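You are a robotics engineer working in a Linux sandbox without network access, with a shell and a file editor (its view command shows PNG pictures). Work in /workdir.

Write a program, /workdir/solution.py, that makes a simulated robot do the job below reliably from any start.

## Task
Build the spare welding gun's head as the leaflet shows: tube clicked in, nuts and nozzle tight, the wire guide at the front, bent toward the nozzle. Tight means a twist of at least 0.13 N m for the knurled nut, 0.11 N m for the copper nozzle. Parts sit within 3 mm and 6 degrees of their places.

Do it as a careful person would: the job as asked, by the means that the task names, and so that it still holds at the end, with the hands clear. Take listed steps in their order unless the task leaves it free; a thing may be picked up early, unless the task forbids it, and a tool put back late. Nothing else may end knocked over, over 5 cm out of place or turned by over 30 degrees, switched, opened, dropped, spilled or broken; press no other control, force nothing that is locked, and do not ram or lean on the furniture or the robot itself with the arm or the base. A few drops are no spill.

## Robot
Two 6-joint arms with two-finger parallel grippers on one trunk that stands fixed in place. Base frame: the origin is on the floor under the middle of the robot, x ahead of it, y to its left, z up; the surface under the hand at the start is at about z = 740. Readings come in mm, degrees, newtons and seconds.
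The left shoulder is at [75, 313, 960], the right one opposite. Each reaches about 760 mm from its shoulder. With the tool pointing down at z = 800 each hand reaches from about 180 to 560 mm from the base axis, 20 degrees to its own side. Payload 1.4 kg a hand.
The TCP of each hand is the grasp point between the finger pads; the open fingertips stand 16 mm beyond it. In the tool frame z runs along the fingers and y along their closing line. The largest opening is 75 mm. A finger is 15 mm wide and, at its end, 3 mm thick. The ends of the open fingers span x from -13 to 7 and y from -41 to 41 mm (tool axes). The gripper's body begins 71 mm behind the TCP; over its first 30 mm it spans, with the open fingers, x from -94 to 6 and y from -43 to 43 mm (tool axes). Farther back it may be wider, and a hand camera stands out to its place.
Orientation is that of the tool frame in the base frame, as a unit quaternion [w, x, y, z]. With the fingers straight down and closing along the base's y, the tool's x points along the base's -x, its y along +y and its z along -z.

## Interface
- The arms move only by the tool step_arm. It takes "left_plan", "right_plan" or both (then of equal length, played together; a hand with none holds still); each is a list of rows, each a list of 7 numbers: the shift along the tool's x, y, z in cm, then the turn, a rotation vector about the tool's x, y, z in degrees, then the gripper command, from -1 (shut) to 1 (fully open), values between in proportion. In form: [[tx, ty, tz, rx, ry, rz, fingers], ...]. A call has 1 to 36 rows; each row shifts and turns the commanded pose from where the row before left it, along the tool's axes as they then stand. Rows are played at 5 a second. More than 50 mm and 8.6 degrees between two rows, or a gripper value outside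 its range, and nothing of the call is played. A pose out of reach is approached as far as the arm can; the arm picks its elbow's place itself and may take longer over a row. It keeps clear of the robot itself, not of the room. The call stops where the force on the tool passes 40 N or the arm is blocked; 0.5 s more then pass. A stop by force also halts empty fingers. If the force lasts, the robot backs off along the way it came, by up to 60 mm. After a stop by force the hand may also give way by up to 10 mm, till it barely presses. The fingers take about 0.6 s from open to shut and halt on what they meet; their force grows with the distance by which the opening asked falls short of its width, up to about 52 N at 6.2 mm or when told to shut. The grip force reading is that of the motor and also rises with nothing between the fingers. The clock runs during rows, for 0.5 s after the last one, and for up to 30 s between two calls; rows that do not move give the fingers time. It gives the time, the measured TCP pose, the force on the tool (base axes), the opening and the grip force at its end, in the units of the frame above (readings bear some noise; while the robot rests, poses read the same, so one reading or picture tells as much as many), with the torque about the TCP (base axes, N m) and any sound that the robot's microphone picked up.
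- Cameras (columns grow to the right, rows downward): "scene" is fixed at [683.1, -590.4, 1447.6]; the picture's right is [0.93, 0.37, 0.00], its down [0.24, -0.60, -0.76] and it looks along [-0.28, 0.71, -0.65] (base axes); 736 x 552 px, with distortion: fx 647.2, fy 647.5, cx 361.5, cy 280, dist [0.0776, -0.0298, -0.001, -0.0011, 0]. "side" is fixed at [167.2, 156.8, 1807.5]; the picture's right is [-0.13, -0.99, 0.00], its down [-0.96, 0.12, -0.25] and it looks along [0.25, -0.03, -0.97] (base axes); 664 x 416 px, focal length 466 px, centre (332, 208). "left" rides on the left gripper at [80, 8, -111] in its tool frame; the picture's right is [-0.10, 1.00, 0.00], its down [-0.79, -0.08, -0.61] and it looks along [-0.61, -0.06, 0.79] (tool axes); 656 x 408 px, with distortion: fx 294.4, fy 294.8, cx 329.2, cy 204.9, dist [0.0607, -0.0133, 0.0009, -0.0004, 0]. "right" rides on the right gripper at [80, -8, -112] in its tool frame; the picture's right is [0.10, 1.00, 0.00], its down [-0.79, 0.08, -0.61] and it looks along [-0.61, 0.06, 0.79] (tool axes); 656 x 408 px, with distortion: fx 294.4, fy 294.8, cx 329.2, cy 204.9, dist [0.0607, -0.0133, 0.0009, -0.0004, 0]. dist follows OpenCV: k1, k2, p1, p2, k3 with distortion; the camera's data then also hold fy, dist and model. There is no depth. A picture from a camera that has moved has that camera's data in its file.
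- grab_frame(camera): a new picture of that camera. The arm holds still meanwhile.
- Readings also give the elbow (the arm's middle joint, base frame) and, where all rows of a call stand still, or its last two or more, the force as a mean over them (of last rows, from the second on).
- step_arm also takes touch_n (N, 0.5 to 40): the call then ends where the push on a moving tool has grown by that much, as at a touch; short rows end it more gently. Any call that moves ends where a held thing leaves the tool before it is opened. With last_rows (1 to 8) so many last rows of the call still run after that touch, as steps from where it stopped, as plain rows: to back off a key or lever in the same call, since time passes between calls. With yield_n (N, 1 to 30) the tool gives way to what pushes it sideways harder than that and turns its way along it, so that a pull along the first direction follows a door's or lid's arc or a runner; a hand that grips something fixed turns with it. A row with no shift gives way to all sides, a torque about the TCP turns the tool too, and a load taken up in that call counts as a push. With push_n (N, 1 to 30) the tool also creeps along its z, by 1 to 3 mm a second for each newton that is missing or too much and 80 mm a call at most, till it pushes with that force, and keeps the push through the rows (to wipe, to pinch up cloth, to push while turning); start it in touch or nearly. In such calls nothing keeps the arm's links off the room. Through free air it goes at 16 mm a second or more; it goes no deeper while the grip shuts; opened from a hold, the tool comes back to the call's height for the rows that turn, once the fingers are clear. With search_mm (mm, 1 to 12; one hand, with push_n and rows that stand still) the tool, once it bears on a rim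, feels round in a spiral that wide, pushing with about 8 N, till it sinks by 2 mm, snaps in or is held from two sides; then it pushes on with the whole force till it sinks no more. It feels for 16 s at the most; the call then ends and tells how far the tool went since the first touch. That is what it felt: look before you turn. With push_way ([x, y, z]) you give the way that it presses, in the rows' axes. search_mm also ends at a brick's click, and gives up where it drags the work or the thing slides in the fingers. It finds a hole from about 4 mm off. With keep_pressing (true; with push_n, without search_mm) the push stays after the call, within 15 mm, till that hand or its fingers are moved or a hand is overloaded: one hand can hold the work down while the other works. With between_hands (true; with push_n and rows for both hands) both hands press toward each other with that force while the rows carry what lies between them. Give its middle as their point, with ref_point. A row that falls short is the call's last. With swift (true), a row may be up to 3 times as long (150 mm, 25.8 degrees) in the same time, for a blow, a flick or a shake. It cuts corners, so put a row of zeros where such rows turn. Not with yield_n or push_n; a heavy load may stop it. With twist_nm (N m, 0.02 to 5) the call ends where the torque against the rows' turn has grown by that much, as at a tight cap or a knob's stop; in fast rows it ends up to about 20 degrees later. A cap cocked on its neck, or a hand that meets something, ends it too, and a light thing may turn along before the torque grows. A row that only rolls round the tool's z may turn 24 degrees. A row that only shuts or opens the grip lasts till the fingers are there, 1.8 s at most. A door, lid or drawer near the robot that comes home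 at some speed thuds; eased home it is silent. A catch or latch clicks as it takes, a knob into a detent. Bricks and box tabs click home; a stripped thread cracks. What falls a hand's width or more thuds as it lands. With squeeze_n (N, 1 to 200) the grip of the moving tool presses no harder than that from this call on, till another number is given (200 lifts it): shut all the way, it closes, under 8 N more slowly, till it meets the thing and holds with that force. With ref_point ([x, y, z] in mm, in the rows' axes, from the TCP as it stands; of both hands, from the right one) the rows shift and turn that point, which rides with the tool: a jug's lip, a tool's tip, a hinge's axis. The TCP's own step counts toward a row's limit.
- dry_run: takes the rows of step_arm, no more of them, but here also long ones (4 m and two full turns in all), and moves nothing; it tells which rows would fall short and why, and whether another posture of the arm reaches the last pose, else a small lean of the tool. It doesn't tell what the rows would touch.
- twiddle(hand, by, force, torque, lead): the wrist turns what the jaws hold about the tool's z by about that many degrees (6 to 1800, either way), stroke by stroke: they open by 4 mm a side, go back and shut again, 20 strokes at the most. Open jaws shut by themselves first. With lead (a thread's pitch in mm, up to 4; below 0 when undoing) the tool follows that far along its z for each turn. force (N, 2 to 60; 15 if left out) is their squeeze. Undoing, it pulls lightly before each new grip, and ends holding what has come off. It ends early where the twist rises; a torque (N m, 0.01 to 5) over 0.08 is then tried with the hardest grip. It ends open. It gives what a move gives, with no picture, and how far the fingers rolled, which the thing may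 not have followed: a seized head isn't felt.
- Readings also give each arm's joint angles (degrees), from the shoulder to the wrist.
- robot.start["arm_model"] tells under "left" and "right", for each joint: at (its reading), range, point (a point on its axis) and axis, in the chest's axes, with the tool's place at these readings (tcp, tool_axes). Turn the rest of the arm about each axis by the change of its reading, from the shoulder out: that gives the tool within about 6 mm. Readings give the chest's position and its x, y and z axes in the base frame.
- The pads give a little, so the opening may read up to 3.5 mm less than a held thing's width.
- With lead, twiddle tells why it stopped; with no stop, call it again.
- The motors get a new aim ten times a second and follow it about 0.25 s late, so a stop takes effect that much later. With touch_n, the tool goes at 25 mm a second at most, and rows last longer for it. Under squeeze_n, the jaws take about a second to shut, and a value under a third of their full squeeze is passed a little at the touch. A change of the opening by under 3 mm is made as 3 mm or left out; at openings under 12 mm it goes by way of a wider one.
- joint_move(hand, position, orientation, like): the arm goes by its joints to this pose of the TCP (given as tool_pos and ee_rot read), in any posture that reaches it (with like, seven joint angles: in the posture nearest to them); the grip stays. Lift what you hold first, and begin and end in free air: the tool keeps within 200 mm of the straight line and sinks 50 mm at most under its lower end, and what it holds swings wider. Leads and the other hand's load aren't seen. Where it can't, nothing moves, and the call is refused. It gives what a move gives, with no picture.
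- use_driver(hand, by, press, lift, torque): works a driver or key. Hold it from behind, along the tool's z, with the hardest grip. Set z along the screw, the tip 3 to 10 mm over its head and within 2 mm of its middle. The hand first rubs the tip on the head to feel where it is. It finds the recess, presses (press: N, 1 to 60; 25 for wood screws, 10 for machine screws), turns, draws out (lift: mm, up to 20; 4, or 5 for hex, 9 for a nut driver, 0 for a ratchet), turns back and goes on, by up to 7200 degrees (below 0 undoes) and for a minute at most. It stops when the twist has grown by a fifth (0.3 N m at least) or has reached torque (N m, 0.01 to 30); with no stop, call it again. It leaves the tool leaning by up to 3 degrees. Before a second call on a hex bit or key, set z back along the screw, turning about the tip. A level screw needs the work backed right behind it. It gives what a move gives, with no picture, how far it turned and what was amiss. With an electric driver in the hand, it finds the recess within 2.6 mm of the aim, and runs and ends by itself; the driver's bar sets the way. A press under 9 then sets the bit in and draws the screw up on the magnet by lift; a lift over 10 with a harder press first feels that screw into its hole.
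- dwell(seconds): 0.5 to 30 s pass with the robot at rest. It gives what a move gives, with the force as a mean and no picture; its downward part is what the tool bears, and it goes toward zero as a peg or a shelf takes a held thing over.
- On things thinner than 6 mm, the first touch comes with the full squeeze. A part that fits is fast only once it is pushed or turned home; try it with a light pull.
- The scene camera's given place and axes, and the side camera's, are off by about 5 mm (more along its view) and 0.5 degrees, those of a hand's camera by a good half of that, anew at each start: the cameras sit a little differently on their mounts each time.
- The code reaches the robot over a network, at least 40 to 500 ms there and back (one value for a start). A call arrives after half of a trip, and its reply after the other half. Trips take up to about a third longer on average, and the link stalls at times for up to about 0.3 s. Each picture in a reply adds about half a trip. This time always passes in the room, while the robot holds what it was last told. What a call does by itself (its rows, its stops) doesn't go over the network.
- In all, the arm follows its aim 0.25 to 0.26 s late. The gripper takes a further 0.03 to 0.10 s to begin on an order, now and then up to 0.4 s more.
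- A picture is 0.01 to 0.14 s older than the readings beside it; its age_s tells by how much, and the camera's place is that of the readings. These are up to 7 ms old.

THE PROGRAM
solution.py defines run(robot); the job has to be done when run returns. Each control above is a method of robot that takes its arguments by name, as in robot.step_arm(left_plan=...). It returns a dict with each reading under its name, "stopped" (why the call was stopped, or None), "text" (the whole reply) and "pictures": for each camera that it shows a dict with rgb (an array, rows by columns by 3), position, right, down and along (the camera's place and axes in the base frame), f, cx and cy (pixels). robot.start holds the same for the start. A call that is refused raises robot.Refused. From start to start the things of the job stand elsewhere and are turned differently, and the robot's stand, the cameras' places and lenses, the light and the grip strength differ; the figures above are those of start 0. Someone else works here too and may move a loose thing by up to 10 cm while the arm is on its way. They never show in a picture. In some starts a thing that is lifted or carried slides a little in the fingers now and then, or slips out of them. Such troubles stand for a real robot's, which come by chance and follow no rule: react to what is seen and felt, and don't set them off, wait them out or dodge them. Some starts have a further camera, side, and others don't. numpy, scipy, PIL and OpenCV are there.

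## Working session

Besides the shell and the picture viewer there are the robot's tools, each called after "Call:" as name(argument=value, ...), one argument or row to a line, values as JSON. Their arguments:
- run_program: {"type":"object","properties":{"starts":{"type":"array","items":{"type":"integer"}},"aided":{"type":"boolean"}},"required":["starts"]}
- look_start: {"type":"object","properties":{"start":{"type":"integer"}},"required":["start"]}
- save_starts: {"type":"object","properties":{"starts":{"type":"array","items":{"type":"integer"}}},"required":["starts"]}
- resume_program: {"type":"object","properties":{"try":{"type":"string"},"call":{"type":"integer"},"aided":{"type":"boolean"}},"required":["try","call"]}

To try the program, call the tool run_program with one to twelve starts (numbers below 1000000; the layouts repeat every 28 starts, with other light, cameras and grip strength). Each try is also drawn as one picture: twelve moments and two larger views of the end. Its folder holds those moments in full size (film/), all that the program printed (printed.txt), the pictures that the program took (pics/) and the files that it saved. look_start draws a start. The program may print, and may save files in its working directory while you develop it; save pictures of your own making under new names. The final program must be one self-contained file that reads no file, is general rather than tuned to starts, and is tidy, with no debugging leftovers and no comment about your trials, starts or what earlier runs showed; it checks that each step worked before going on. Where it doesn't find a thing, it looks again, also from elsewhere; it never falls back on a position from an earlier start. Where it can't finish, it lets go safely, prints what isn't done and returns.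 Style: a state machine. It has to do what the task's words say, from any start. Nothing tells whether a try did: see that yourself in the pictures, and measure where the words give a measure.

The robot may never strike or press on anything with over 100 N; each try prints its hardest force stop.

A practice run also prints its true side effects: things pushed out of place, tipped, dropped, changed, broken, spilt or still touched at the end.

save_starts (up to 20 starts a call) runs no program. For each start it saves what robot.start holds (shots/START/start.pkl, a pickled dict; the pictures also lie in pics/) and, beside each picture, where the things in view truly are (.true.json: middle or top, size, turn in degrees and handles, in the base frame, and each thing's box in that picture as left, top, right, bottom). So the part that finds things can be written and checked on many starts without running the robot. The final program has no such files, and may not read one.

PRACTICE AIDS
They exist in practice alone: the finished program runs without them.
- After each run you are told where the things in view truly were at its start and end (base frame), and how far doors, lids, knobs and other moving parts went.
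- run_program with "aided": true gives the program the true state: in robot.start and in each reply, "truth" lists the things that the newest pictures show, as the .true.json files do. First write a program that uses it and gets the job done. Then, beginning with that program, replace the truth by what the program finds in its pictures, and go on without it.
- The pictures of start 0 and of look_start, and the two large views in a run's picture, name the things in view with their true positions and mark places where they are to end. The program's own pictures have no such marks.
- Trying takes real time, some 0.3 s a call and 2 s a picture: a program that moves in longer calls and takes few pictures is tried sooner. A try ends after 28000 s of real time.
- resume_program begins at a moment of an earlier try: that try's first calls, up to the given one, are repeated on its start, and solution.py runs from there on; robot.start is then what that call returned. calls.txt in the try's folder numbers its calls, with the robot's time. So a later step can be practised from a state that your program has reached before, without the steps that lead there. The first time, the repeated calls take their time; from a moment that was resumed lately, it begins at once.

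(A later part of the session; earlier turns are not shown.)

View /workdir/runs/003_start2/pics/000_scene.png

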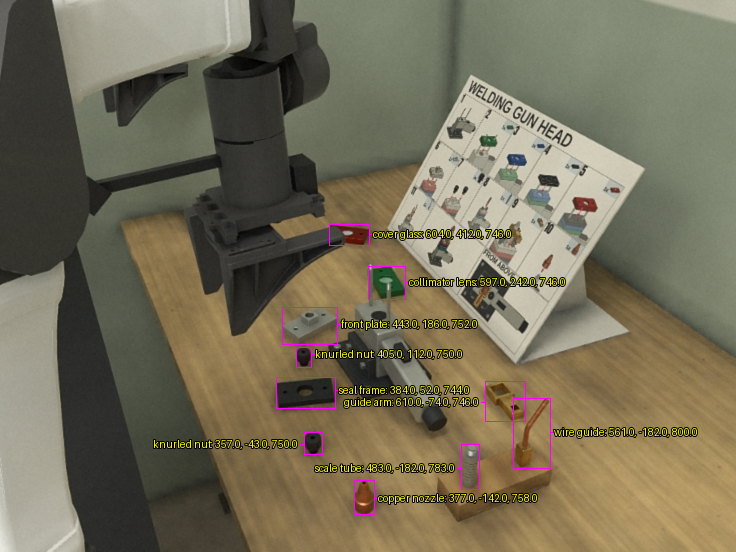

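```bash
cd /workdir; python3 -c "
import pickle, numpy as np, cv2
ims=[]
for s in range(28):
    d=pickle.load(open(f'shots/{s}/start.pkl','rb'))
    im=cv2.resize(d['pictures']['side']['rgb'][:,:,::-1],(398,250),interpolation=cv2.INTER_AREA)
    cv2.putText(im,str(s),(5,20),0,0.7,(0,255,255),2)
    ims.append(im)
ims+= [np.zeros_like(im)]*2
cv2.imwrite(f'tmp/a.png',np.vstack([np.hstack(ims[i*5:i*5+5]) for i in range(6)]))
"
```

```text
(no output)
```

View /workdir/tmp/a.png

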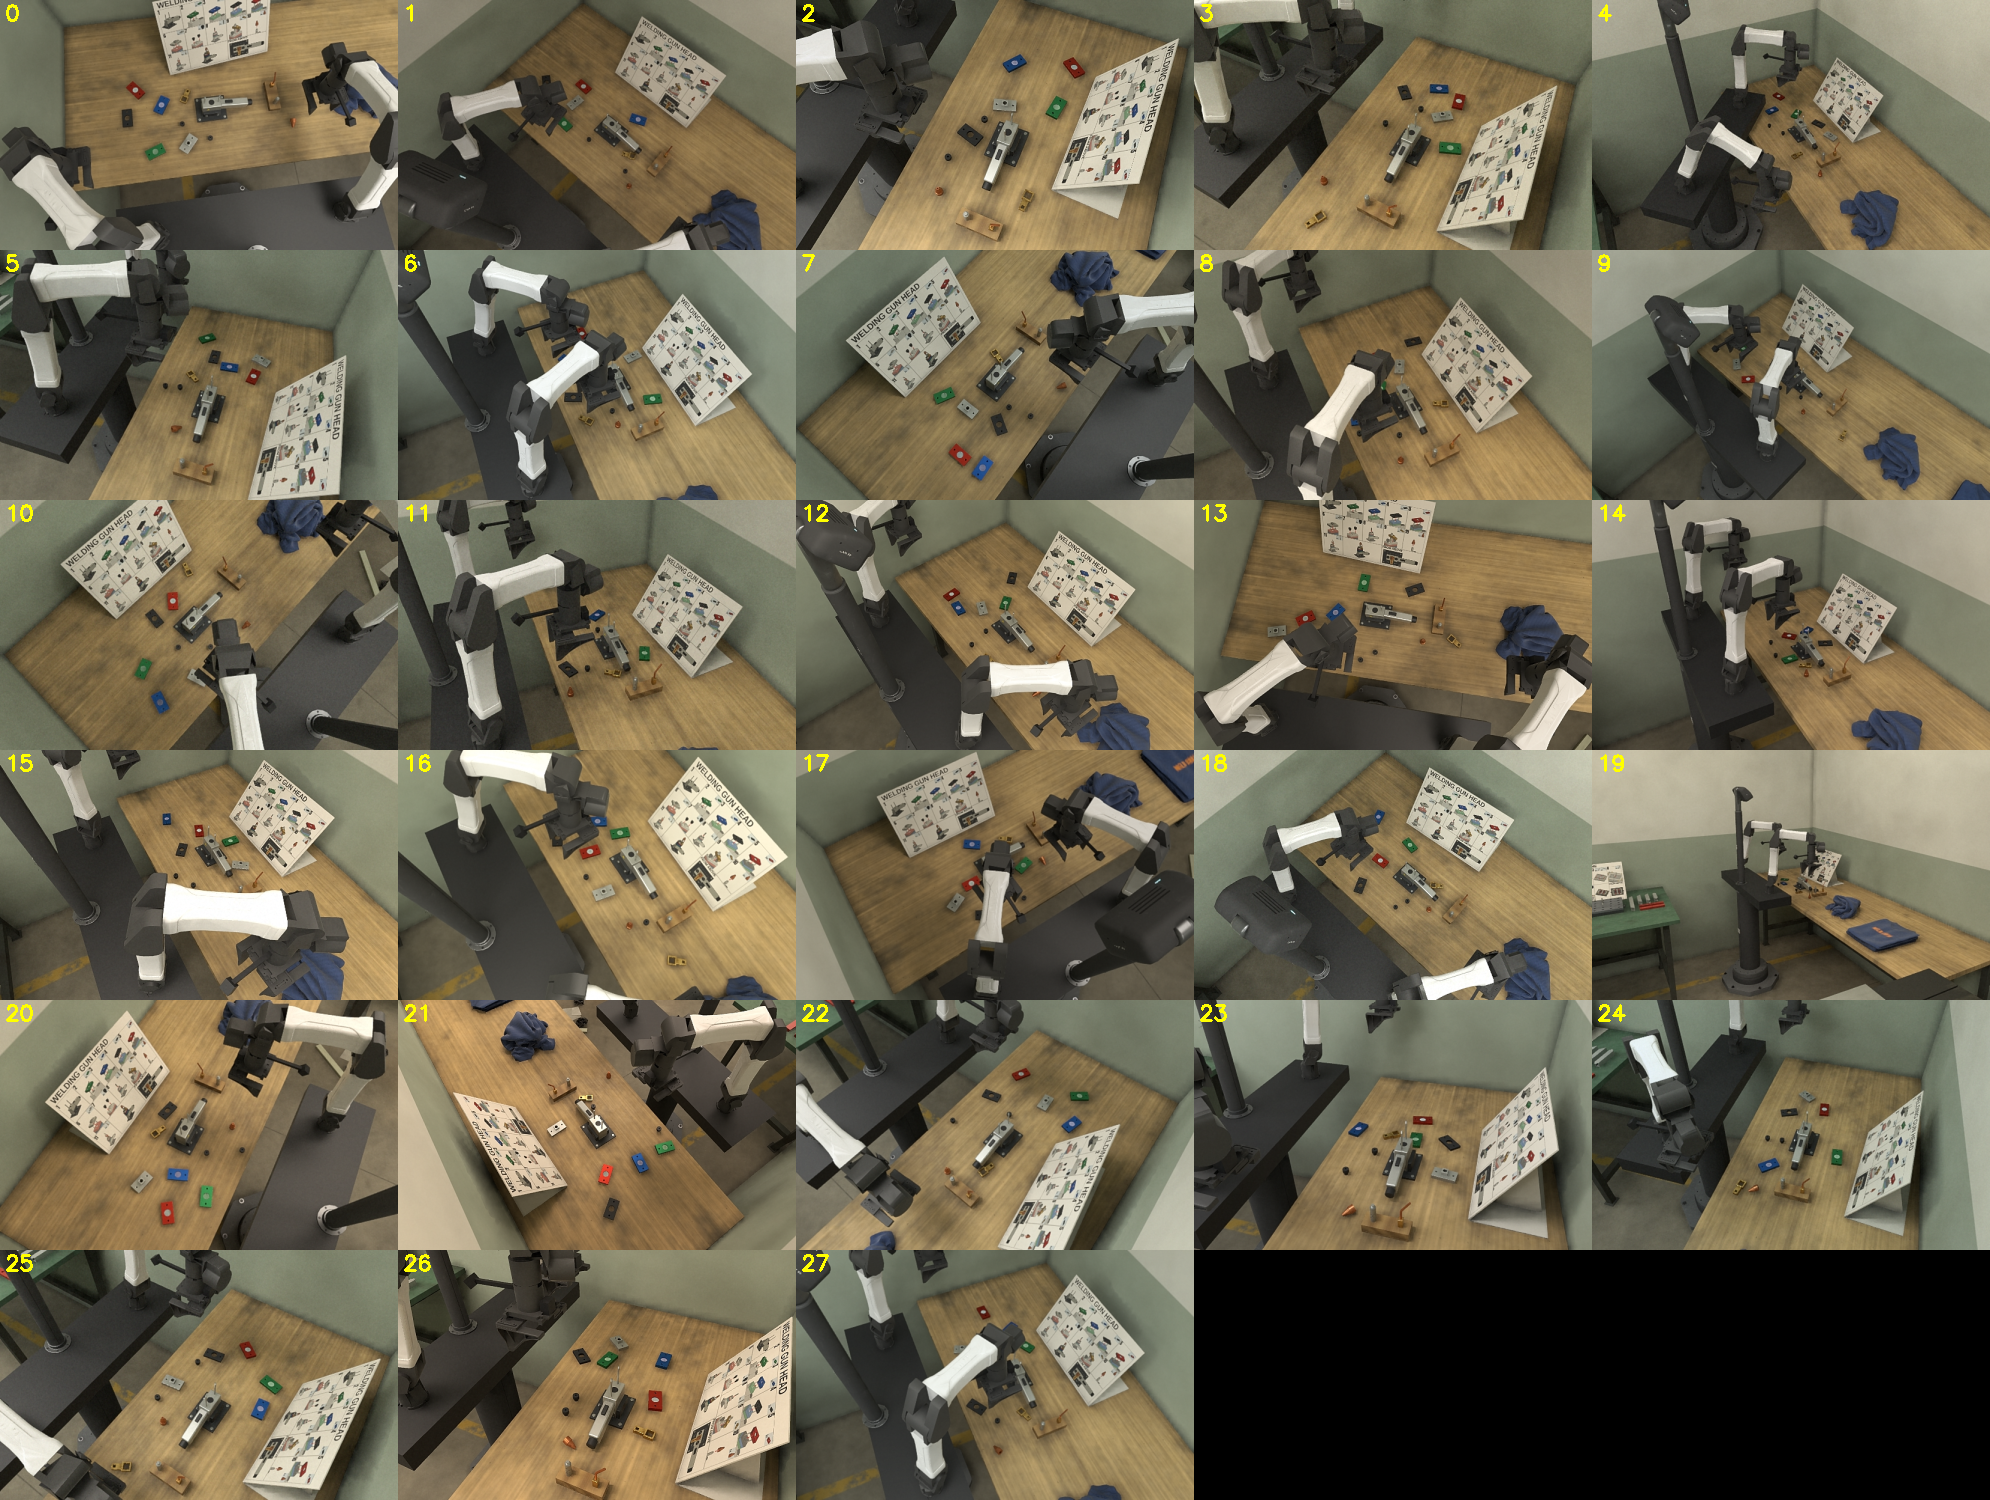

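```bash
cd /workdir; cat > solution.py <<'E'
import numpy as np, pickle, time, os
from scipy.spatial.transform import Rotation as Rot
def q2R(q): return Rot.from_quat([q[1],q[2],q[3],q[0]]).as_matrix()
R0=np.diag([-1.,1,-1])
LOG=[]
def rec(tag,r):
    LOG.append((tag,r))
def run(robot):
    print(os.getcwd(), [a for a in dir(robot) if not a.startswith('_')])
    st={'r':robot.start}
    def pose(h): r=st['r']; return np.array(r[h+'_tool_pos']), q2R(r[h+'_ee_rot'])
    cmd={h:pose(h) for h in ('left','right')}
    def move(h,p,R,g=1.0,v=30,w=6,**kw):
        p0,Ra=cmd[h]; p=np.array(p,float)
        rv=Rot.from_matrix(Ra.T@R).as_rotvec()
        n=max(1,int(np.ceil(max(np.linalg.norm(p-p0)/v,np.degrees(np.linalg.norm(rv))/w))))
        rows=[]
        for i in range(n):
            Ri=Ra@Rot.from_rotvec(rv*i/n).as_matrix()
            rows.append([*(Ri.T@(p-p0)/n/10),*np.degrees(rv/n),g])
        t0=time.time()
        r=robot.step_arm(**{h+'_plan':[[float(x) for x in w_] for w_ in rows]},**kw)
        st['r']=r; cmd[h]=(p,R)
        pm,Rm=pose(h)
        print('move',h,p,'err',np.round(pm-p,1),np.round(np.degrees(Rot.from_matrix(Rm@R.T).as_rotvec()),1),r['stopped'],list(r['pictures']),'real',round(time.time()-t0,2))
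        return r
    def shot(h,tag):
        r=robot.grab_frame(camera=h); rec(tag,r); return r
    r=move('right',[400,-300,1000],R0); print(r['text']); print(r.keys())
    r=move('right',[400,-300,1000],R0)
    r=move('right',[400,-300,1000],R0)
    for i,(p,pitch) in enumerate([([560,40,960],-25),([660,150,950],-25),([660,40,950],-25),([660,-70,950],-25),([630,150,880],-25),([630,-70,880],-25)]):
        R=Rot.from_euler('y',pitch,degrees=True).as_matrix()@R0
        h='right' if p[1]<100 else 'left'
        if h=='left': continue
        r=move(h,p,R)
        r=shot(h,f'l{i}')
    print(r['text'])
    move('right',[400,-300,1000],R0)
    for i,(p,pitch) in enumerate([([560,150,980],-25),([660,150,950],-25),([630,150,880],-25),([560,150,980],-25)]):
        R=Rot.from_euler('y',pitch,degrees=True).as_matrix()@R0
        r=move('left',p,R)
        r=shot('left',f'l{i}')
    pickle.dump(LOG,open('log.pkl','wb'))
E
```

```text
(no output)
```

Call:
run_program(
  starts=[0],
  aided=true,
)

```text
start 0: the program ran to its end; ended at 20 s after 20 calls; force stops 0; side effects: none; picture: runs/004_start0/film.png
truly, at the start (base frame, mm): collimator lens middle [354.0, 302.0, 746.0], turned 110.0 degrees; focus lens middle [538.0, 261.0, 746.0], turned 149.0 degrees; seal frame middle [503.0, 400.0, 744.0], turned 180.0 degrees; cover glass middle [614.0, 359.0, 746.0], turned 39.0 degrees; front plate middle [368.0, 173.0, 752.0], turned -41.0 degrees; guide arm middle [563.0, 161.0, 746.0], turned 60.0 degrees; wire guide middle [561.0, -182.0, 800.0], turned -90.0 degrees; knurled nut middle [448.0, 187.0, 750.0], turned -75.0 degrees; knurled nut middle [378.0, 87.0, 750.0], turned 177.0 degrees; scale tube middle [483.0, -182.0, 783.0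], turned -90.0 degrees; copper nozzle middle [397.0, -244.0, 749.0], turned 171.0 degrees; blue work t-shirt middle [496.0, -558.0, 777.0], its own corners (two of the hem, then the upper outer ends) [[398.0, -598.0, 742.0], [491.0, -525.0, 743.0], [405.0, -445.0, 741.0], [448.0, -615.0, 741.0]], the middle of its top edge [603.0, -456.0, 742.0], 14% lying open
truly, at the end (base frame, mm): collimator lens middle [354.0, 302.0, 746.0], turned 110.0 degrees; focus lens middle [538.0, 261.0, 746.0], turned 149.0 degrees; seal frame middle [503.0, 400.0, 744.0], turned 180.0 degrees; cover glass middle [614.0, 359.0, 746.0], turned 39.0 degrees; front plate middle [368.0, 173.0, 752.0], turned -41.0 degrees; guide arm middle [563.0, 161.0, 746.0], turned 60.0 degrees; wire guide middle [561.0, -182.0, 800.0], turned -90.0 degrees; knurled nut middle [448.0, 187.0, 750.0], turned -75.0 degrees; knurled nut middle [378.0, 87.0, 750.0], turned 177.0 degrees; scale tube middle [483.0, -182.0, 783.0], turned -90.0 degrees; copper nozzle middle [397.0, -244.0, 749.0], turned 171.0 degrees; blue work t-shirt middle [496.0, -558.0, 777.0], its own corners (two of the hem, then the upper outer ends) [[398.0, -598.0, 742.0], [491.0, -525.0, 743.0], [405.0, -445.0, 741.0], [448.0, -615.0, 741.0]], the middle of its top edge [603.0, -456.0, 742.0], 14% lying open; gun leaflet middle [785.0, 16.0, 873.0], turned -83.0 degrees
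/workdir/runs/004_start0 ['Refused', 'start']
move right [ 400. -300. 1000.] err [ 1.3  0.1 -0.1] [-0.2 -1.   0.2] None [] real 1.33
t: 1.4
left_tool_pos: [230.0, 495.4, 1023.1]
left_ee_rot: [-0.001, 0.0, 1.0, 0.008]
left_wrist_force: [0.6, 0.2, -0.4]
left_moment: [0.02, 0.02, 0.01]
left_finger_gap: 74.9
left_finger_force: 0.1
left_joint angles: [-42.0, 4.0, 0.0, 90.6, 84.8, 90.7, -42.0]
left_elbow: [89.0, 326.0, 1223.1]
right_tool_pos: [401.3, -299.9, 999.9]
right_ee_rot: [0.009, -0.002, 1.0, -0.002]
right_wrist_force: [-6.6, 0.4, -2.3]
right_moment: [-0.04, -0.16, -0.01]
right_finger_gap: 74.9
right_finger_force: 0.0
right_joint angles: [0.1, 25.1, 0.0, 69.1, 84.8, 90.2, -0.1]
right_elbow: [192.0, -300.0, 1198.9]
right joints allow a turn about the tool's z of: [120.0, -120.0]
chest position: [-0.1, -0.1, 959.8]
chest axes: [[1.0, 0.0, 0.0], [0.0, 1.0, 0.0], [0.0, 0.0, 1.0]]
dict_keys(['stopped', 'text', 't', 'left_tool_pos', 'left_ee_rot', 'left_wrist_force', 'left_moment', 'left_finger_gap', 'left_finger_force', 'left_joint angles', 'left_elbow', 'right_tool_pos', 'right_ee_rot', 'right_wrist_force', 'right_moment', 'right_finger_gap', 'right_finger_force', 'right_joint angles', 'right_elbow', "right joints allow a turn about the tool's z of", 'chest position', 'chest axes', 'truth', 'pictures'])
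move right [ 400. -300. 1000.] err [ 1.9  0.2 -0.9] [-0.1 -1.   0.2] None [] real 0.7
move right [ 400. -300. 1000.] err [ 1.9  0.2 -0.9] [-0.1 -1.   0.2] None [] real 0.69
move right [560.  40. 960.] err [ -23.5 -112.8   32.6] [ 5.2 -0.9  0.4] None [] real 2.22
move right [660.  40. 950.] err [ -98.7 -102.3   46.7] [ 7.6 -6.3  0.6] None [] real 0.73
move right [660. -70. 950.] err [-161.3 -131.5   19.4] [-0.3 10.4 -0.1] None [] real 1.44
move right [630. -70. 880.] err [-167.3 -131.6   30. ] [0.1 9.1 0. ] None [] real 1.03
taken
move right [ 400. -300. 1000.] err [-91.6 -73.9  19.3] [0.  1.8 0. ] None [] real 2.2
move left [560. 150. 980.] err [ 2.9 -0.4  9.7] [-0.9 -2.   0.2] None [] real 3.68
move left [660. 150. 950.] err [-92.9  -0.3  22.7] [-0.1  0.4  0.1] None [] real 0.83
move left [630. 150. 880.] err [-92.8   1.3  22.2] [0.2 1.1 0. ] None [] real 1.09
move left [560. 150. 980.] err [-88.8   1.   26.9] [-0.2 -0.3  0.1] None [] real 1.6
```

```bash
cd /workdir; ls runs/004_start0 runs/004_start0/pics; cat runs/004_start0/calls.txt | head -30
```

```text
runs/004_start0:
calls.txt
film
film.png
log.pkl
pics
printed.txt
solution.py

runs/004_start0/pics:
000_left.json
000_left.png
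000_right.json
000_right.png
000_scene.json
000_scene.png
000_side.json
000_side.png
006_right.json
006_right.png
008_right.json
008_right.png
010_right.json
010_right.png
012_right.json
012_right.png
016_left.json
016_left.png
018_left.json
018_left.png
021_left.json
021_left.png
023_left.json
023_left.png
1 1.4 s step_arm
2 2.2 s step_arm
3 3.0 s step_arm
4 5.4 s step_arm
5 5.5 s grab_frame
6 6.3 s step_arm
7 6.4 s grab_frame
8 7.8 s step_arm
9 7.9 s grab_frame
10 9.1 s step_arm
11 9.2 s grab_frame
12 11.8 s step_arm
13 15.6 s step_arm
14 15.7 s grab_frame
15 16.6 s step_arm
16 16.6 s grab_frame
17 17.9 s step_arm
18 17.9 s grab_frame
19 19.6 s step_arm
20 19.6 s grab_frame
```

View /workdir/runs/004_start0/film.png

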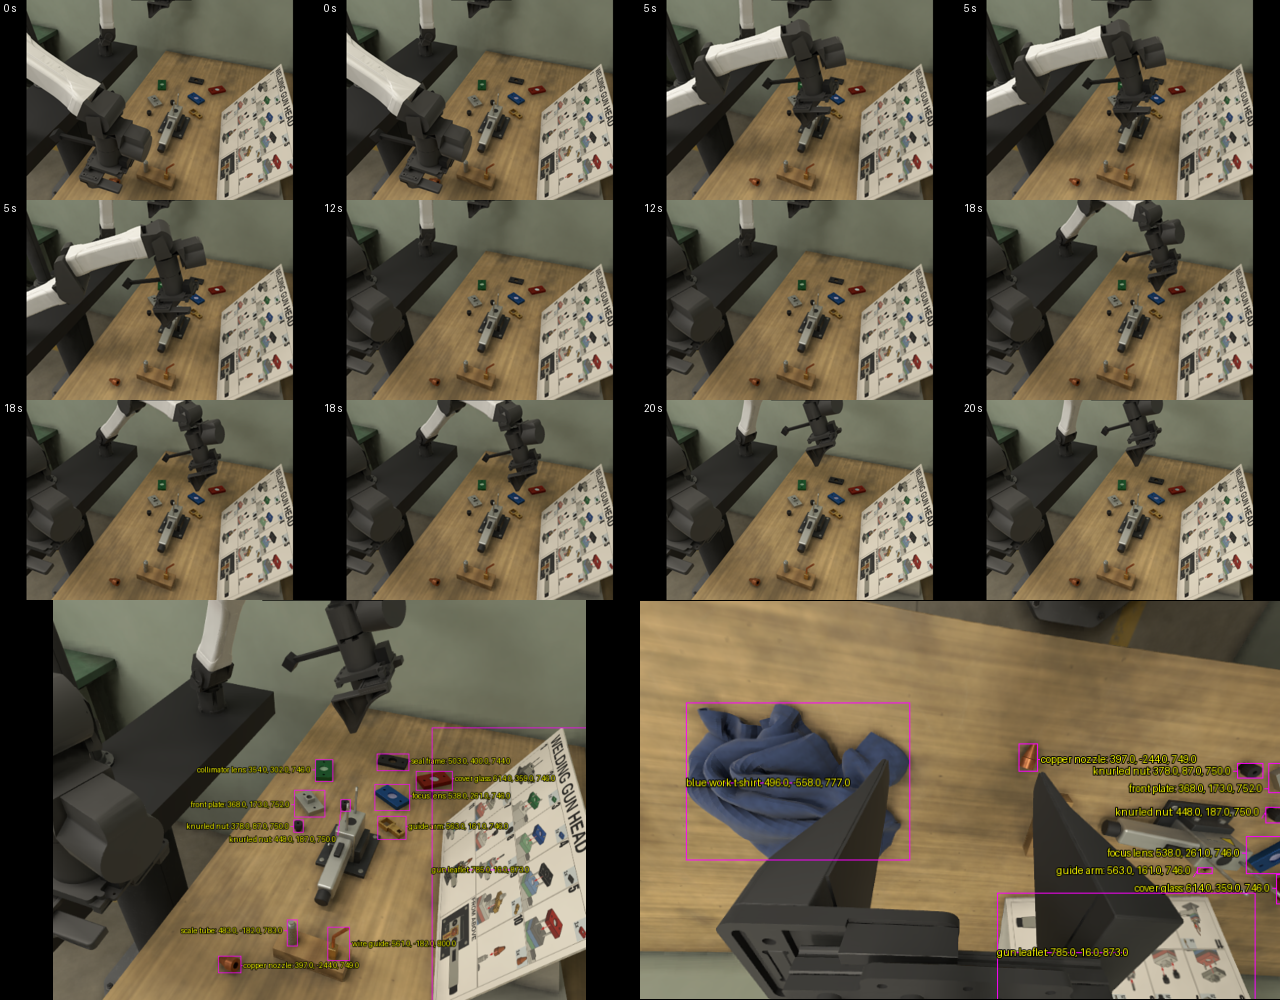

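```bash
cd /workdir; python3 -c "
import cv2,numpy as np
f=['006_right','008_right','016_left','018_left']
ims=[cv2.imread(f'runs/004_start0/pics/{x}.png')[::-1,::-1] for x in f]
cv2.imwrite('tmp/a.png',np.vstack([np.hstack(ims[:2]),np.hstack(ims[2:])]))"
```

```text
(no output)
```

View /workdir/tmp/a.png

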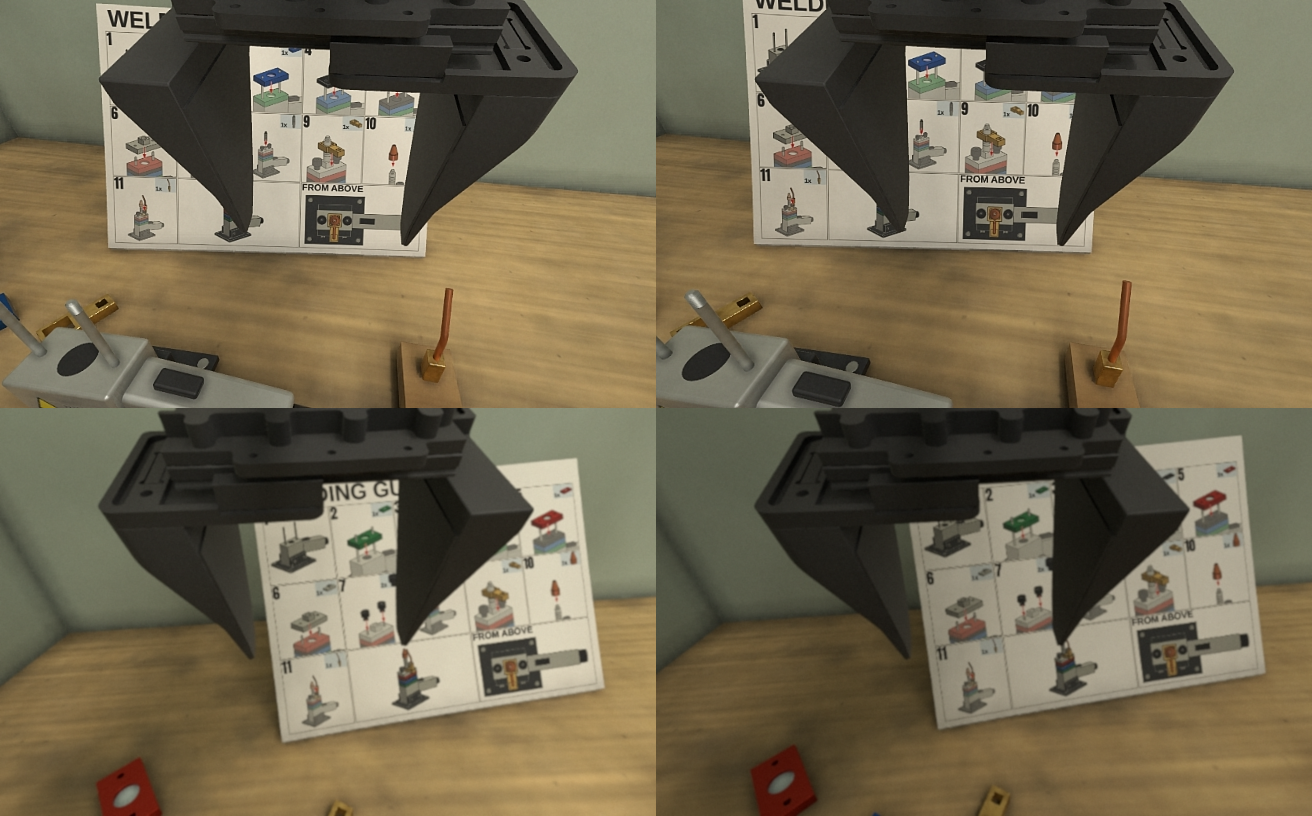

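```bash
cd /workdir; cat > tmp/kin.py <<'E'
import numpy as np, pickle
from scipy.spatial.transform import Rotation as Rot
def rot(ax,deg): return Rot.from_rotvec(np.radians(deg)*np.asarray(ax,float)/np.linalg.norm(ax)).as_matrix()
for s in (0,4,7):
  d=pickle.load(open(f'/workdir/shots/{s}/start.pkl','rb'))
  for h in ('left','right'):
    m=d['arm_model'][h]
    # unwind to zero angles
    P=np.array(m['point']);A=np.array(m['axis']);tcp=np.array(m['tcp']);T=np.array(m['tool_axes']).T
    for j in range(7):
        if j==2: continue
        R=rot(A[j],-m['at'][j]); c=P[j].copy()
        P[j+1:]=(P[j+1:]-c)@R.T+c; A[j+1:]=A[j+1:]@R.T; tcp=R@(tcp-c)+c; T=R@T
    print(s,h);print(np.round(P,1).tolist());print(np.round(A,3).tolist(),np.round(tcp,1),np.round(T,3).tolist())
E
python3 tmp/kin.py; cat runs/004_start0/printed.txt | head -5; python3 -c "
import pickle
L=pickle.load(open('/workdir/runs/004_start0/log.pkl','rb'))
for t,r in L: print(t,r['right_joint angles'],r['left_joint angles'],r['text'][:50], len(r['truth']))
print(L[0][1]['truth'])"
```

```text
0 left
[[60.0, 300.0, -40.9], [80.0, 300.0, 0.0], [80.0, 300.0, 0.0], [80.0, 300.0, 264.0], [20.1, 300.0, 509.0], [-19.4, 300.0, 583.0], [20.0, 264.6, 583.1]]
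[[0.0, 0.0, -1.0], [-0.0, 1.0, 0.0], [0.0, 0.0, 0.0], [-0.0, 1.0, 0.0], [-0.0, 1.0, 0.0], [-1.0, -0.0, 0.0], [-0.0, 1.0, -0.0]] [ 64.  133.7 583. ] [[1.0, 0.0, 0.0], [-0.0, 0.0, -1.0], [-0.0, 1.0, 0.0]]
0 right
[[60.0, -300.0, -40.9], [80.0, -300.0, 0.0], [80.0, -300.0, 0.0], [80.0, -299.9, 264.0], [19.9, -299.9, 509.0], [-19.6, -300.0, 583.0], [19.9, -264.7, 583.0]]
[[0.0, 0.0, 1.0], [0.0, 1.0, 0.0], [0.0, 0.0, 0.0], [0.0, 1.0, 0.0], [0.0, 1.0, -0.0], [1.0, -0.0, 0.0], [0.0, 1.0, 0.0]] [  63.9 -133.7  583. ] [[1.0, 0.0, 0.0], [-0.0, 0.0, 1.0], [0.0, -1.0, 0.0]]
4 left
[[60.0, 300.0, -40.9], [80.0, 299.9, 0.0], [80.0, 299.9, 0.0], [80.0, 299.9, 264.0], [20.0, 300.0, 508.9], [-19.5, 300.0, 582.9], [20.0, 264.6, 582.9]]
[[0.0, 0.0, -1.0], [-0.0, 1.0, 0.0], [0.0, 0.0, 0.0], [-0.0, 1.0, -0.0], [-0.0, 1.0, 0.0], [-1.0, -0.0, -0.0], [-0.0, 1.0, -0.0]] [ 64.  133.6 582.9] [[1.0, -0.0, 0.0], [-0.0, -0.0, -1.0], [0.0, 1.0, 0.0]]
4 right
[[60.0, -300.0, -40.9], [80.0, -299.9, 0.0], [80.0, -299.9, 0.0], [80.0, -300.0, 264.0], [20.1, -300.0, 509.0], [-19.4, -300.0, 583.0], [20.1, -264.7, 583.0]]
[[0.0, 0.0, 1.0], [0.0, 1.0, 0.0], [0.0, 0.0, 0.0], [0.0, 1.0, 0.0], [0.0, 1.0, -0.0], [1.0, -0.0, -0.0], [0.0, 1.0, 0.0]] [  64.1 -133.7  583. ] [[1.0, -0.0, 0.0], [-0.0, 0.0, 1.0], [-0.0, -1.0, 0.0]]
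7 left
[[60.0, 300.0, -40.9], [79.9, 299.9, 0.0], [79.9, 299.9, 0.0], [80.1, 300.0, 264.0], [20.1, 300.0, 508.9], [-19.4, 300.0, 582.9], [20.1, 264.7, 582.9]]
[[0.0, 0.0, -1.0], [0.0, 1.0, 0.0], [0.0, 0.0, 0.0], [0.0, 1.0, 0.0], [0.0, 1.0, 0.0], [-1.0, 0.0, 0.0], [0.0, 1.0, 0.0]] [ 64.  133.7 582.9] [[1.0, 0.0, -0.0], [-0.0, -0.0, -1.0], [-0.0, 1.0, -0.0]]
7 right
[[60.0, -300.0, -40.9], [80.0, -300.0, 0.0], [80.0, -300.0, 0.0], [80.0, -299.9, 264.0], [20.0, -300.0, 509.0], [-19.4, -300.0, 583.0], [20.0, -264.7, 582.9]]
[[0.0, 0.0, 1.0], [-0.0, 1.0, 0.0], [0.0, 0.0, 0.0], [-0.0, 1.0, 0.0], [-0.0, 1.0, 0.0], [1.0, 0.0, -0.0], [-0.0, 1.0, 0.0]] [  64.  -133.7  583. ] [[1.0, -0.0, -0.0], [0.0, 0.0, 1.0], [-0.0, -1.0, 0.0]]
/workdir/runs/004_start0 ['Refused', 'start']
move right [ 400. -300. 1000.] err [ 1.3  0.1 -0.1] [-0.2 -1.   0.2] None [] real 1.33
t: 1.4
left_tool_pos: [230.0, 495.4, 1023.1]
left_ee_rot: [-0.001, 0.0, 1.0, 0.008]Traceback (most recent call last):
  File "<string>", line 4, in <module>
    for t,r in L: print(t,r['right_joint angles'],r['left_joint angles'],r['text'][:50], len(r['truth']))
                          ~^^^^^^^^^^^^^^^^^^^^^^
KeyError: 'right_joint angles'
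```

```bash
mkdir -p /workdir/dev; cd /workdir/dev; cat > base.py <<'E'
import numpy as np, pickle, time, os, math
from scipy.spatial.transform import Rotation as Rot
def q2R(q): return Rot.from_quat([q[1],q[2],q[3],q[0]]).as_matrix()
def R2q(R):
    q=Rot.from_matrix(R).as_quat(); return [float(q[3]),float(q[0]),float(q[1]),float(q[2])]
def rv2R(v): return Rot.from_rotvec(v).as_matrix()
def R2rv(R): return Rot.from_matrix(R).as_rotvec()
def Rz(d): c,s=math.cos(math.radians(d)),math.sin(math.radians(d)); return np.array([[c,-s,0],[s,c,0],[0,0,1.]])
def Ry(d): c,s=math.cos(math.radians(d)),math.sin(math.radians(d)); return np.array([[c,0,s],[0,1.,0],[-s,0,c]])
def Rx(d): c,s=math.cos(math.radians(d)),math.sin(math.radians(d)); return np.array([[1.,0,0],[0,c,-s],[0,s,c]])
R0=np.diag([-1.,1,-1])
SIDE={'left':1,'right':-1}
LIM=np.array([[-148,173],[-88,118],[2,175],[-88,88],[2,178],[-118,118.]])
def fk(h,q):
    s=SIDE[h]
    R=Rz(-s*q[0]); p=np.array([60,300*s,960.])+R@[20,0,0]
    R=R@Ry(q[1]); p=p+R@[0,0,264]
    R=R@Ry(q[2]); p=p+R@[-60,0,245]
    R=R@Ry(q[3]); p=p+R@[0,0,74]
    R=R@Rx(-s*(q[4]-90))@Rz(-s*q[5])
    return p+R@[44,0,166.3],R
def ik(h,p,R):
    s=SIDE[h]
    W=np.asarray(p,float)-R@[44,0,166.3]-[60,300*s,960]
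    phi=math.degrees(math.atan2(W[1],W[0])); Q=Rz(-phi); W=Q@W; T=Q@R
    q6=math.degrees(math.acos(np.clip(-s*T[1,2],-1,1)))
    th=math.degrees(math.atan2(T[0,2],T[2,2]))%360
    U=(Ry(th)@Rx(-s*(q6-90))).T@T
    q7=-s*math.degrees(math.atan2(U[1,0],U[0,0]))
    dx=W[0]-20-74*math.sin(math.radians(th)); dz=W[2]-74*math.cos(math.radians(th))
    a,b=264,252.24; d=math.hypot(dx,dz)
    c=(d*d-a*a-b*b)/(2*a*b)
    if abs(c)>1: return None
    be=math.acos(c)
    q2=math.degrees(math.atan2(dx,dz)-math.atan2(b*math.sin(be),a+b*c)); q4=math.degrees(be)+13.76
    return np.array([-s*phi,q2,q4,th-q2-q4,q6,q7])
def margin(h,p,R):
    q=ik(h,p,R)
    if q is None: return -99
    return min((q-LIM[:,0]).min(),(LIM[:,1]-q).min(),q[2]-13.76-12)
def qof(r,h):
    q=r[h+'_joint angles']; return np.array([q[0],q[1],q[3],q[4],q[5],q[6]])
def toolR(az,tilt,roll=0):
    "tool leaning outward toward azimuth az by tilt, then rolled"
    return Rz(az)@Ry(-tilt)@R0@Rz(roll)
CAMP={'left':np.array([80,8,-111.]),'right':np.array([80,-8,-112.])}
class Bot:
    def __init__(s,robot):
        s.robot=robot; s.r=dict(robot.start); s.log=[]; s.g={'left':1.,'right':1.}
    def upd(s,r):
        s.r.update(r); return r
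    def pose(s,h): return np.array(s.r[h+'_tool_pos']),q2R(s.r[h+'_ee_rot'])
    def rows(s,p0,Ra,p,R,g,v=40,w=7):
        rv=R2rv(Ra.T@R); p=np.array(p,float)
        n=max(1,int(np.ceil(max(np.linalg.norm(p-p0)/v,np.degrees(np.linalg.norm(rv))/w))))
        return [[float(x) for x in (*((Ra@rv2R(rv*i/n)).T@(p-p0)/n/10),*np.degrees(rv/n),g)] for i in range(n)]
    def move(s,h,p,R,g=None,v=40,w=7,**kw):
        if g is not None: s.g[h]=g
        p0,Ra=s.pose(h); rows=s.rows(p0,Ra,p,R,s.g[h],v,w)
        while rows:
            r=s.upd(s.robot.step_arm(**{h+'_plan':rows[:36]},**kw)); rows=rows[36:]
            if r['stopped']: print('STOP',r['stopped']); break
        return r
    def jmove(s,h,p,R):
        q=ik(h,p,R)
        return s.upd(s.robot.joint_move(hand=h,position=[float(x) for x in p],orientation=R2q(R),like=[float(x) for x in (q[0],q[1],0,*q[2:])]))
    def grip(s,h,g,**kw):
        s.g[h]=g
        return s.upd(s.robot.step_arm(**{h+'_plan':[[0,0,0,0,0,0,g]]},**kw))
    def shot(s,cam,tag=''):
        r=s.robot.grab_frame(camera=cam); s.upd(r)
        s.log.append(dict(tag=tag,cam=cam,pic=r['pictures'][cam],r={k:v for k,v in s.r.items() if k!='pictures'}))
        return r['pictures'][cam]
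    def save(s): pickle.dump(s.log,open('log.pkl','wb'))
def view_pose(h,target,dist,R,aim=(0,-0.42)):
    "TCP position so that target is seen at normalised picture place aim"
    s=SIDE[h]
    right=np.array([-0.1*s,1,0]); along=np.array([-0.61,-0.06*s,0.79]); down=np.cross(along,right)
    d=along+aim[0]*right+aim[1]*down; d/=np.linalg.norm(d)
    return np.array(target,float)-R@(CAMP[h]+dist*d)
E
cat > t1.py <<'E'
from base import *
d=pickle.load(open('/workdir/shots/2/start.pkl','rb'))
for h in SIDE:
    q=qof(d,h); p,R=fk(h,q); print(q,p,d[h+'_tool_pos'],np.degrees(R2rv(R.T@q2R(d[h+'_ee_rot']))),ik(h,p,R))
    for k in range(3):
        q=np.array([np.random.uniform(*l) for l in [[-50,50],[0,60],[30,100],[-50,80],[40,140],[-110,110]]]); print(np.abs(ik(h,*fk(h,q))-q).max())
    pic=d['pictures'][h]; p,R=np.array(d[h+'_tool_pos']),q2R(d[h+'_ee_rot'])
    print(R.T@(pic['position']-p),R.T@pic['right'],R.T@pic['down'],R.T@pic['along'])
for s in range(28):
    d=pickle.load(open(f'/workdir/shots/{s}/start.pkl','rb'))
    o=[]
    for h in SIDE:
        pic=d['pictures'][h]; p,R=np.array(d[h+'_tool_pos']),q2R(d[h+'_ee_rot'])
        o.append(f"{np.round(R.T@(pic['position']-p),1)} {np.round(R.T@pic['along'],3)} {pic['f']} {pic['cx']} {pic['cy']} {pic['dist'][:2]}")
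    if s<8: print(s,*o)
E
python3 t1.py
```

```text
[-34.9   4.1  91.9  83.4  90.5 -35.2] [ 254.09818986  468.09783827 1016.95052728] [254.4, 467.7, 1017.0] [ 0.06637316 -0.0256107   0.04610617] [-34.9          4.09999226  91.89922429  83.40078345  90.5
 -35.2       ]
0.0007828404423122493
0.0007844374541079446
0.0007683902706432377
[  79.39812689    7.86178097 -111.72922557] [-9.70584675e-02  9.95284539e-01 -8.60575832e-04] [-0.78794792 -0.07733803 -0.61085453] [-0.60807136 -0.05873369  0.79176814]
[40.5 10.3 83.2 86.2 90.2 40.4] [ 257.17410217  -94.85833953 1024.10616532] [256.9, -95.0, 1023.7] [ 0.04202293  0.0143594  -0.12983251] [40.5        10.29999191 83.19922595 86.20078214 90.2        40.4       ]
0.000767176973909045
0.000778371261844768
0.0007787491887398801
[  79.96031272   -6.47887937 -111.28168094] [ 9.67192335e-02  9.95394838e-01 -2.92257701e-04] [-0.78848695  0.07635403 -0.61018104] [-0.60739935  0.0592614   0.7922579 ]
0 [  79.9    8.6 -111.7] [-0.607 -0.059  0.792] 294.4 329.2 204.9 [ 0.0607 -0.0133] [  81.4   -7.5 -111.1] [-0.606  0.06   0.793] 294.4 329.2 204.9 [ 0.0607 -0.0133]
1 [  79.2    8.4 -112.3] [-0.609 -0.061  0.791] 294.4 329.2 204.9 [ 0.0607 -0.0133] [  80.8   -7.2 -110.7] [-0.61   0.061  0.79 ] 294.4 329.2 204.9 [ 0.0607 -0.0133]
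2 [  79.4    7.9 -111.7] [-0.608 -0.059  0.792] 294.4 329.2 204.9 [ 0.0607 -0.0133] [  80.    -6.5 -111.3] [-0.607  0.059  0.792] 294.4 329.2 204.9 [ 0.0607 -0.0133]
3 [  80.3    8.7 -111.6] [-0.609 -0.059  0.791] 294.4 329.2 204.9 [ 0.0607 -0.0133] [  81.1   -8.4 -110.9] [-0.608  0.059  0.792] 294.4 329.2 204.9 [ 0.0607 -0.0133]
4 [  80.2    8.  -111.9] [-0.609 -0.059  0.791] 294.4 329.2 204.9 [ 0.0607 -0.0133] [  80.2   -9.1 -111.2] [-0.609  0.061  0.79 ] 294.4 329.2 204.9 [ 0.0607 -0.0133]
5 [  79.8    7.3 -111.6] [-0.609 -0.059  0.791] 294.4 329.2 204.9 [ 0.0607 -0.0133] [  79.2   -7.3 -111. ] [-0.608  0.059  0.792] 294.4 329.2 204.9 [ 0.0607 -0.0133]
6 [  80.     8.1 -111.6] [-0.609 -0.059  0.79 ] 294.4 329.2 204.9 [ 0.0607 -0.0133] [  81.1   -7.5 -111.2] [-0.61   0.058  0.79 ] 294.4 329.2 204.9 [ 0.0607 -0.0133]
7 [  80.     8.2 -111.7] [-0.608 -0.059  0.792] 294.4 329.2 204.9 [ 0.0607 -0.0133] [  80.5   -8.5 -111.2] [-0.608  0.059  0.792] 294.4 329.2 204.9 [ 0.0607 -0.0133]
```

```bash
cd /workdir/dev; cat > e1.py <<'E'
def best_view(h,target,dist,az,tilt,roll,aim=(0,-0.42),zmin=800):
    R=toolR(az,tilt,roll); p=view_pose(h,target,dist,R,aim)
    return p,R,margin(h,p,R)
def plan():
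    P=[]
    # leaflet: rows of panels
    def leaf(u,v): # u right, v up along the sheet
        c=np.array([785,16,873.]); r=Rz(-83)@[1,0,0]; n=Rz(-83)@[0,1,0]
        return c+u*r+v*(0.45*n+0.89*np.array([0,0,1]))-22*n
    P.append(('right',np.array([400,-300,1020.]),R0,None))
    for u,v in [(130,50),(130,-70),(20,-70),(20,50)]:
        t=leaf(u,v)
        for dist in range(200,400,10):
            p,R,m=best_view('right',t,dist,20,70,0)
            if m>2 and p[2]>900: break
        P.append(('right',p,R,f'leaf{u}_{v}'))
    P.append(('right',np.array([400,-300,1020.]),R0,None))
    for nm,t,d,az,tilt,roll in [('block',[520,-182,790],240,10,0,0),('block',[520,-182,790],230,60,30,0),('block',[520,-182,790],220,-10,45,0),('noz',[397,-244,750],190,0,0,0),('noz',[397,-244,750],190,0,0,80),('gun',[505,60,800],270,45,35,0),('gun',[505,60,800],270,70,45,0)]:
        p,R,m=best_view('right',t,d,az,tilt,roll); P.append(('right',p,R,nm))
    P.append(('right',np.array([300,-400,1020.]),R0,None))
    P.append(('left',np.array([400,250,1020.]),R0,None))
    for u,v in [(-130,50),(-130,-70),(-30,-70),(-30,30)]:
        t=leaf(u,v)
        for dist in range(200,400,10):
            p,R,m=best_view('left',t,dist,-20,70,0)
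            if m>2 and p[2]>920: break
        P.append(('left',p,R,f'leaf{u}_{v}'))
    P.append(('left',np.array([400,250,1020.]),R0,None))
    for nm,t,d,az,tilt,roll in [('gun',[505,70,800],260,-30,15,0),('gun',[505,70,800],260,0,40,0),('gun',[505,70,800],250,-70,40,0),('arm',[563,161,746],220,-15,25,0),('arm',[563,161,746],220,-60,30,0),('fp',[368,173,746],190,-15,0,0),('fp',[368,173,746],190,-60,35,0),('nut',[378,87,746],190,-40,0,0),('green',[354,302,746],190,0,0,0),('seal',[503,400,746],190,0,10,0),('red',[614,359,746],190,0,30,0)]:
        p,R,m=best_view('left',t,d,az,tilt,roll); P.append(('left',p,R,nm))
    return P
def run(robot):
    b=Bot(robot)
    for h,p,R,tag in plan():
        if margin(h,p,R)<0: print('skip',tag); continue
        p0,Ra=b.pose(h)
        b.move(h,p,R,g=1)
        pm,Rm=b.pose(h); print(tag,np.round(p),np.round(pm-p,1),np.round(np.degrees(R2rv(Rm@R.T)),1))
        if tag: b.shot(h,tag)
    b.save()
E
cat base.py e1.py > ../solution.py; cd ..; python3 -c "
from solution import *
for h,p,R,tag in plan(): print(h,tag,np.round(p),round(margin(h,p,R)))"
```

```text
right None [ 400. -300. 1020.] -3
right leaf130_50 [ 738. -133.  972.] 26
right leaf130_-70 [ 508. -209.  883.] 35
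right leaf20_-70 [495. -99. 883.] 40
right leaf20_50 [724. -24. 972.] 9
right None [ 400. -300. 1020.] -3
right block [ 538. -177.  910.] -99
right block [ 500. -213.  896.] 44
right block [ 467. -170.  878.] 55
right noz [ 428. -241.  822.] 36
right noz [ 406. -274.  822.] 41
right gun [450.   7. 928.] 56
right gun [470. -31. 913.] 59
right None [ 300. -400. 1020.] 3
left None [ 400.  250. 1020.] -4
left leaf-130_50 [705. 165. 973.] 46
left leaf-130_-70 [475. 228. 883.] 27
left leaf-30_-70 [488. 129. 883.] 35
left leaf-30_30 [708.  65. 955.] 35
left None [ 400.  250. 1020.] -4
left gun [484.  80. 939.] 18
left gun [425.  68. 916.] 64
left gun [479. 137. 910.] 52
left arm [542. 164. 848.] 52
left arm [546. 186. 846.] 48
left fp [397. 162. 819.] 38
left fp [357. 185. 823.] 37
left nut [400.  64. 819.] 29
left green [385. 299. 819.] 43
left seal [521. 397. 823.] 35
left red [605. 356. 825.] 44
```

```bash
cd /workdir/dev; python3 - <<'E'
s=open('e1.py').read()
s=s.replace("1020.","1000.").replace("t,dist,20,70,0)","t,dist,20,70 if v>0 else 40,0)").replace("t,dist,-20,70,0)","t,dist,-20,70 if v>0 else 40,0)").replace("p[2]>900","p[2]>880").replace("p[2]>920","p[2]>880").replace("240,10,0,0","250,10,12,0")
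open('e1.py','w').write(s)
E
cat base.py e1.py > ../solution.py; cd ..; python3 -c "
from solution import *
for h,p,R,tag in plan(): print(h,tag,np.round(p),round(margin(h,p,R)))" | head -20
```

```text
right None [ 400. -300. 1000.] 2
right leaf130_50 [ 738. -133.  972.] 26
right leaf130_-70 [ 658. -151.  937.] 2
right leaf20_-70 [614. -54. 960.] 3
right leaf20_50 [724. -24. 972.] 9
right None [ 400. -300. 1000.] 2
right block [ 508. -182.  920.] 20
right block [ 500. -213.  896.] 44
right block [ 467. -170.  878.] 55
right noz [ 428. -241.  822.] 36
right noz [ 406. -274.  822.] 41
right gun [450.   7. 928.] 56
right gun [470. -31. 913.] 59
right None [ 300. -400. 1000.] 8
left None [ 400.  250. 1000.] 2
left leaf-130_50 [705. 165. 973.] 46
left leaf-130_-70 [663. 155. 909.] 10
left leaf-30_-70 [630.  74. 944.] 4
left leaf-30_30 [708.  65. 955.] 35
left None [ 400.  250. 1000.] 2
```

```bash
cd /workdir/dev; python3 - <<'E'
s=open('e1.py').read()
s=s.replace("        b.move(h,p,R,g=1)\n","""        if min(p[2],p0[2])<900:
            if p0[2]<920: b.move(h,[p0[0],p0[1],920],Ra)
            b.move(h,[p[0],p[1],max(920,p[2])],R)
        b.move(h,p,R,g=1)
""")
open('e1.py','w').write(s)
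E
cat base.py e1.py > ../solution.py
```

```text
(no output)
```

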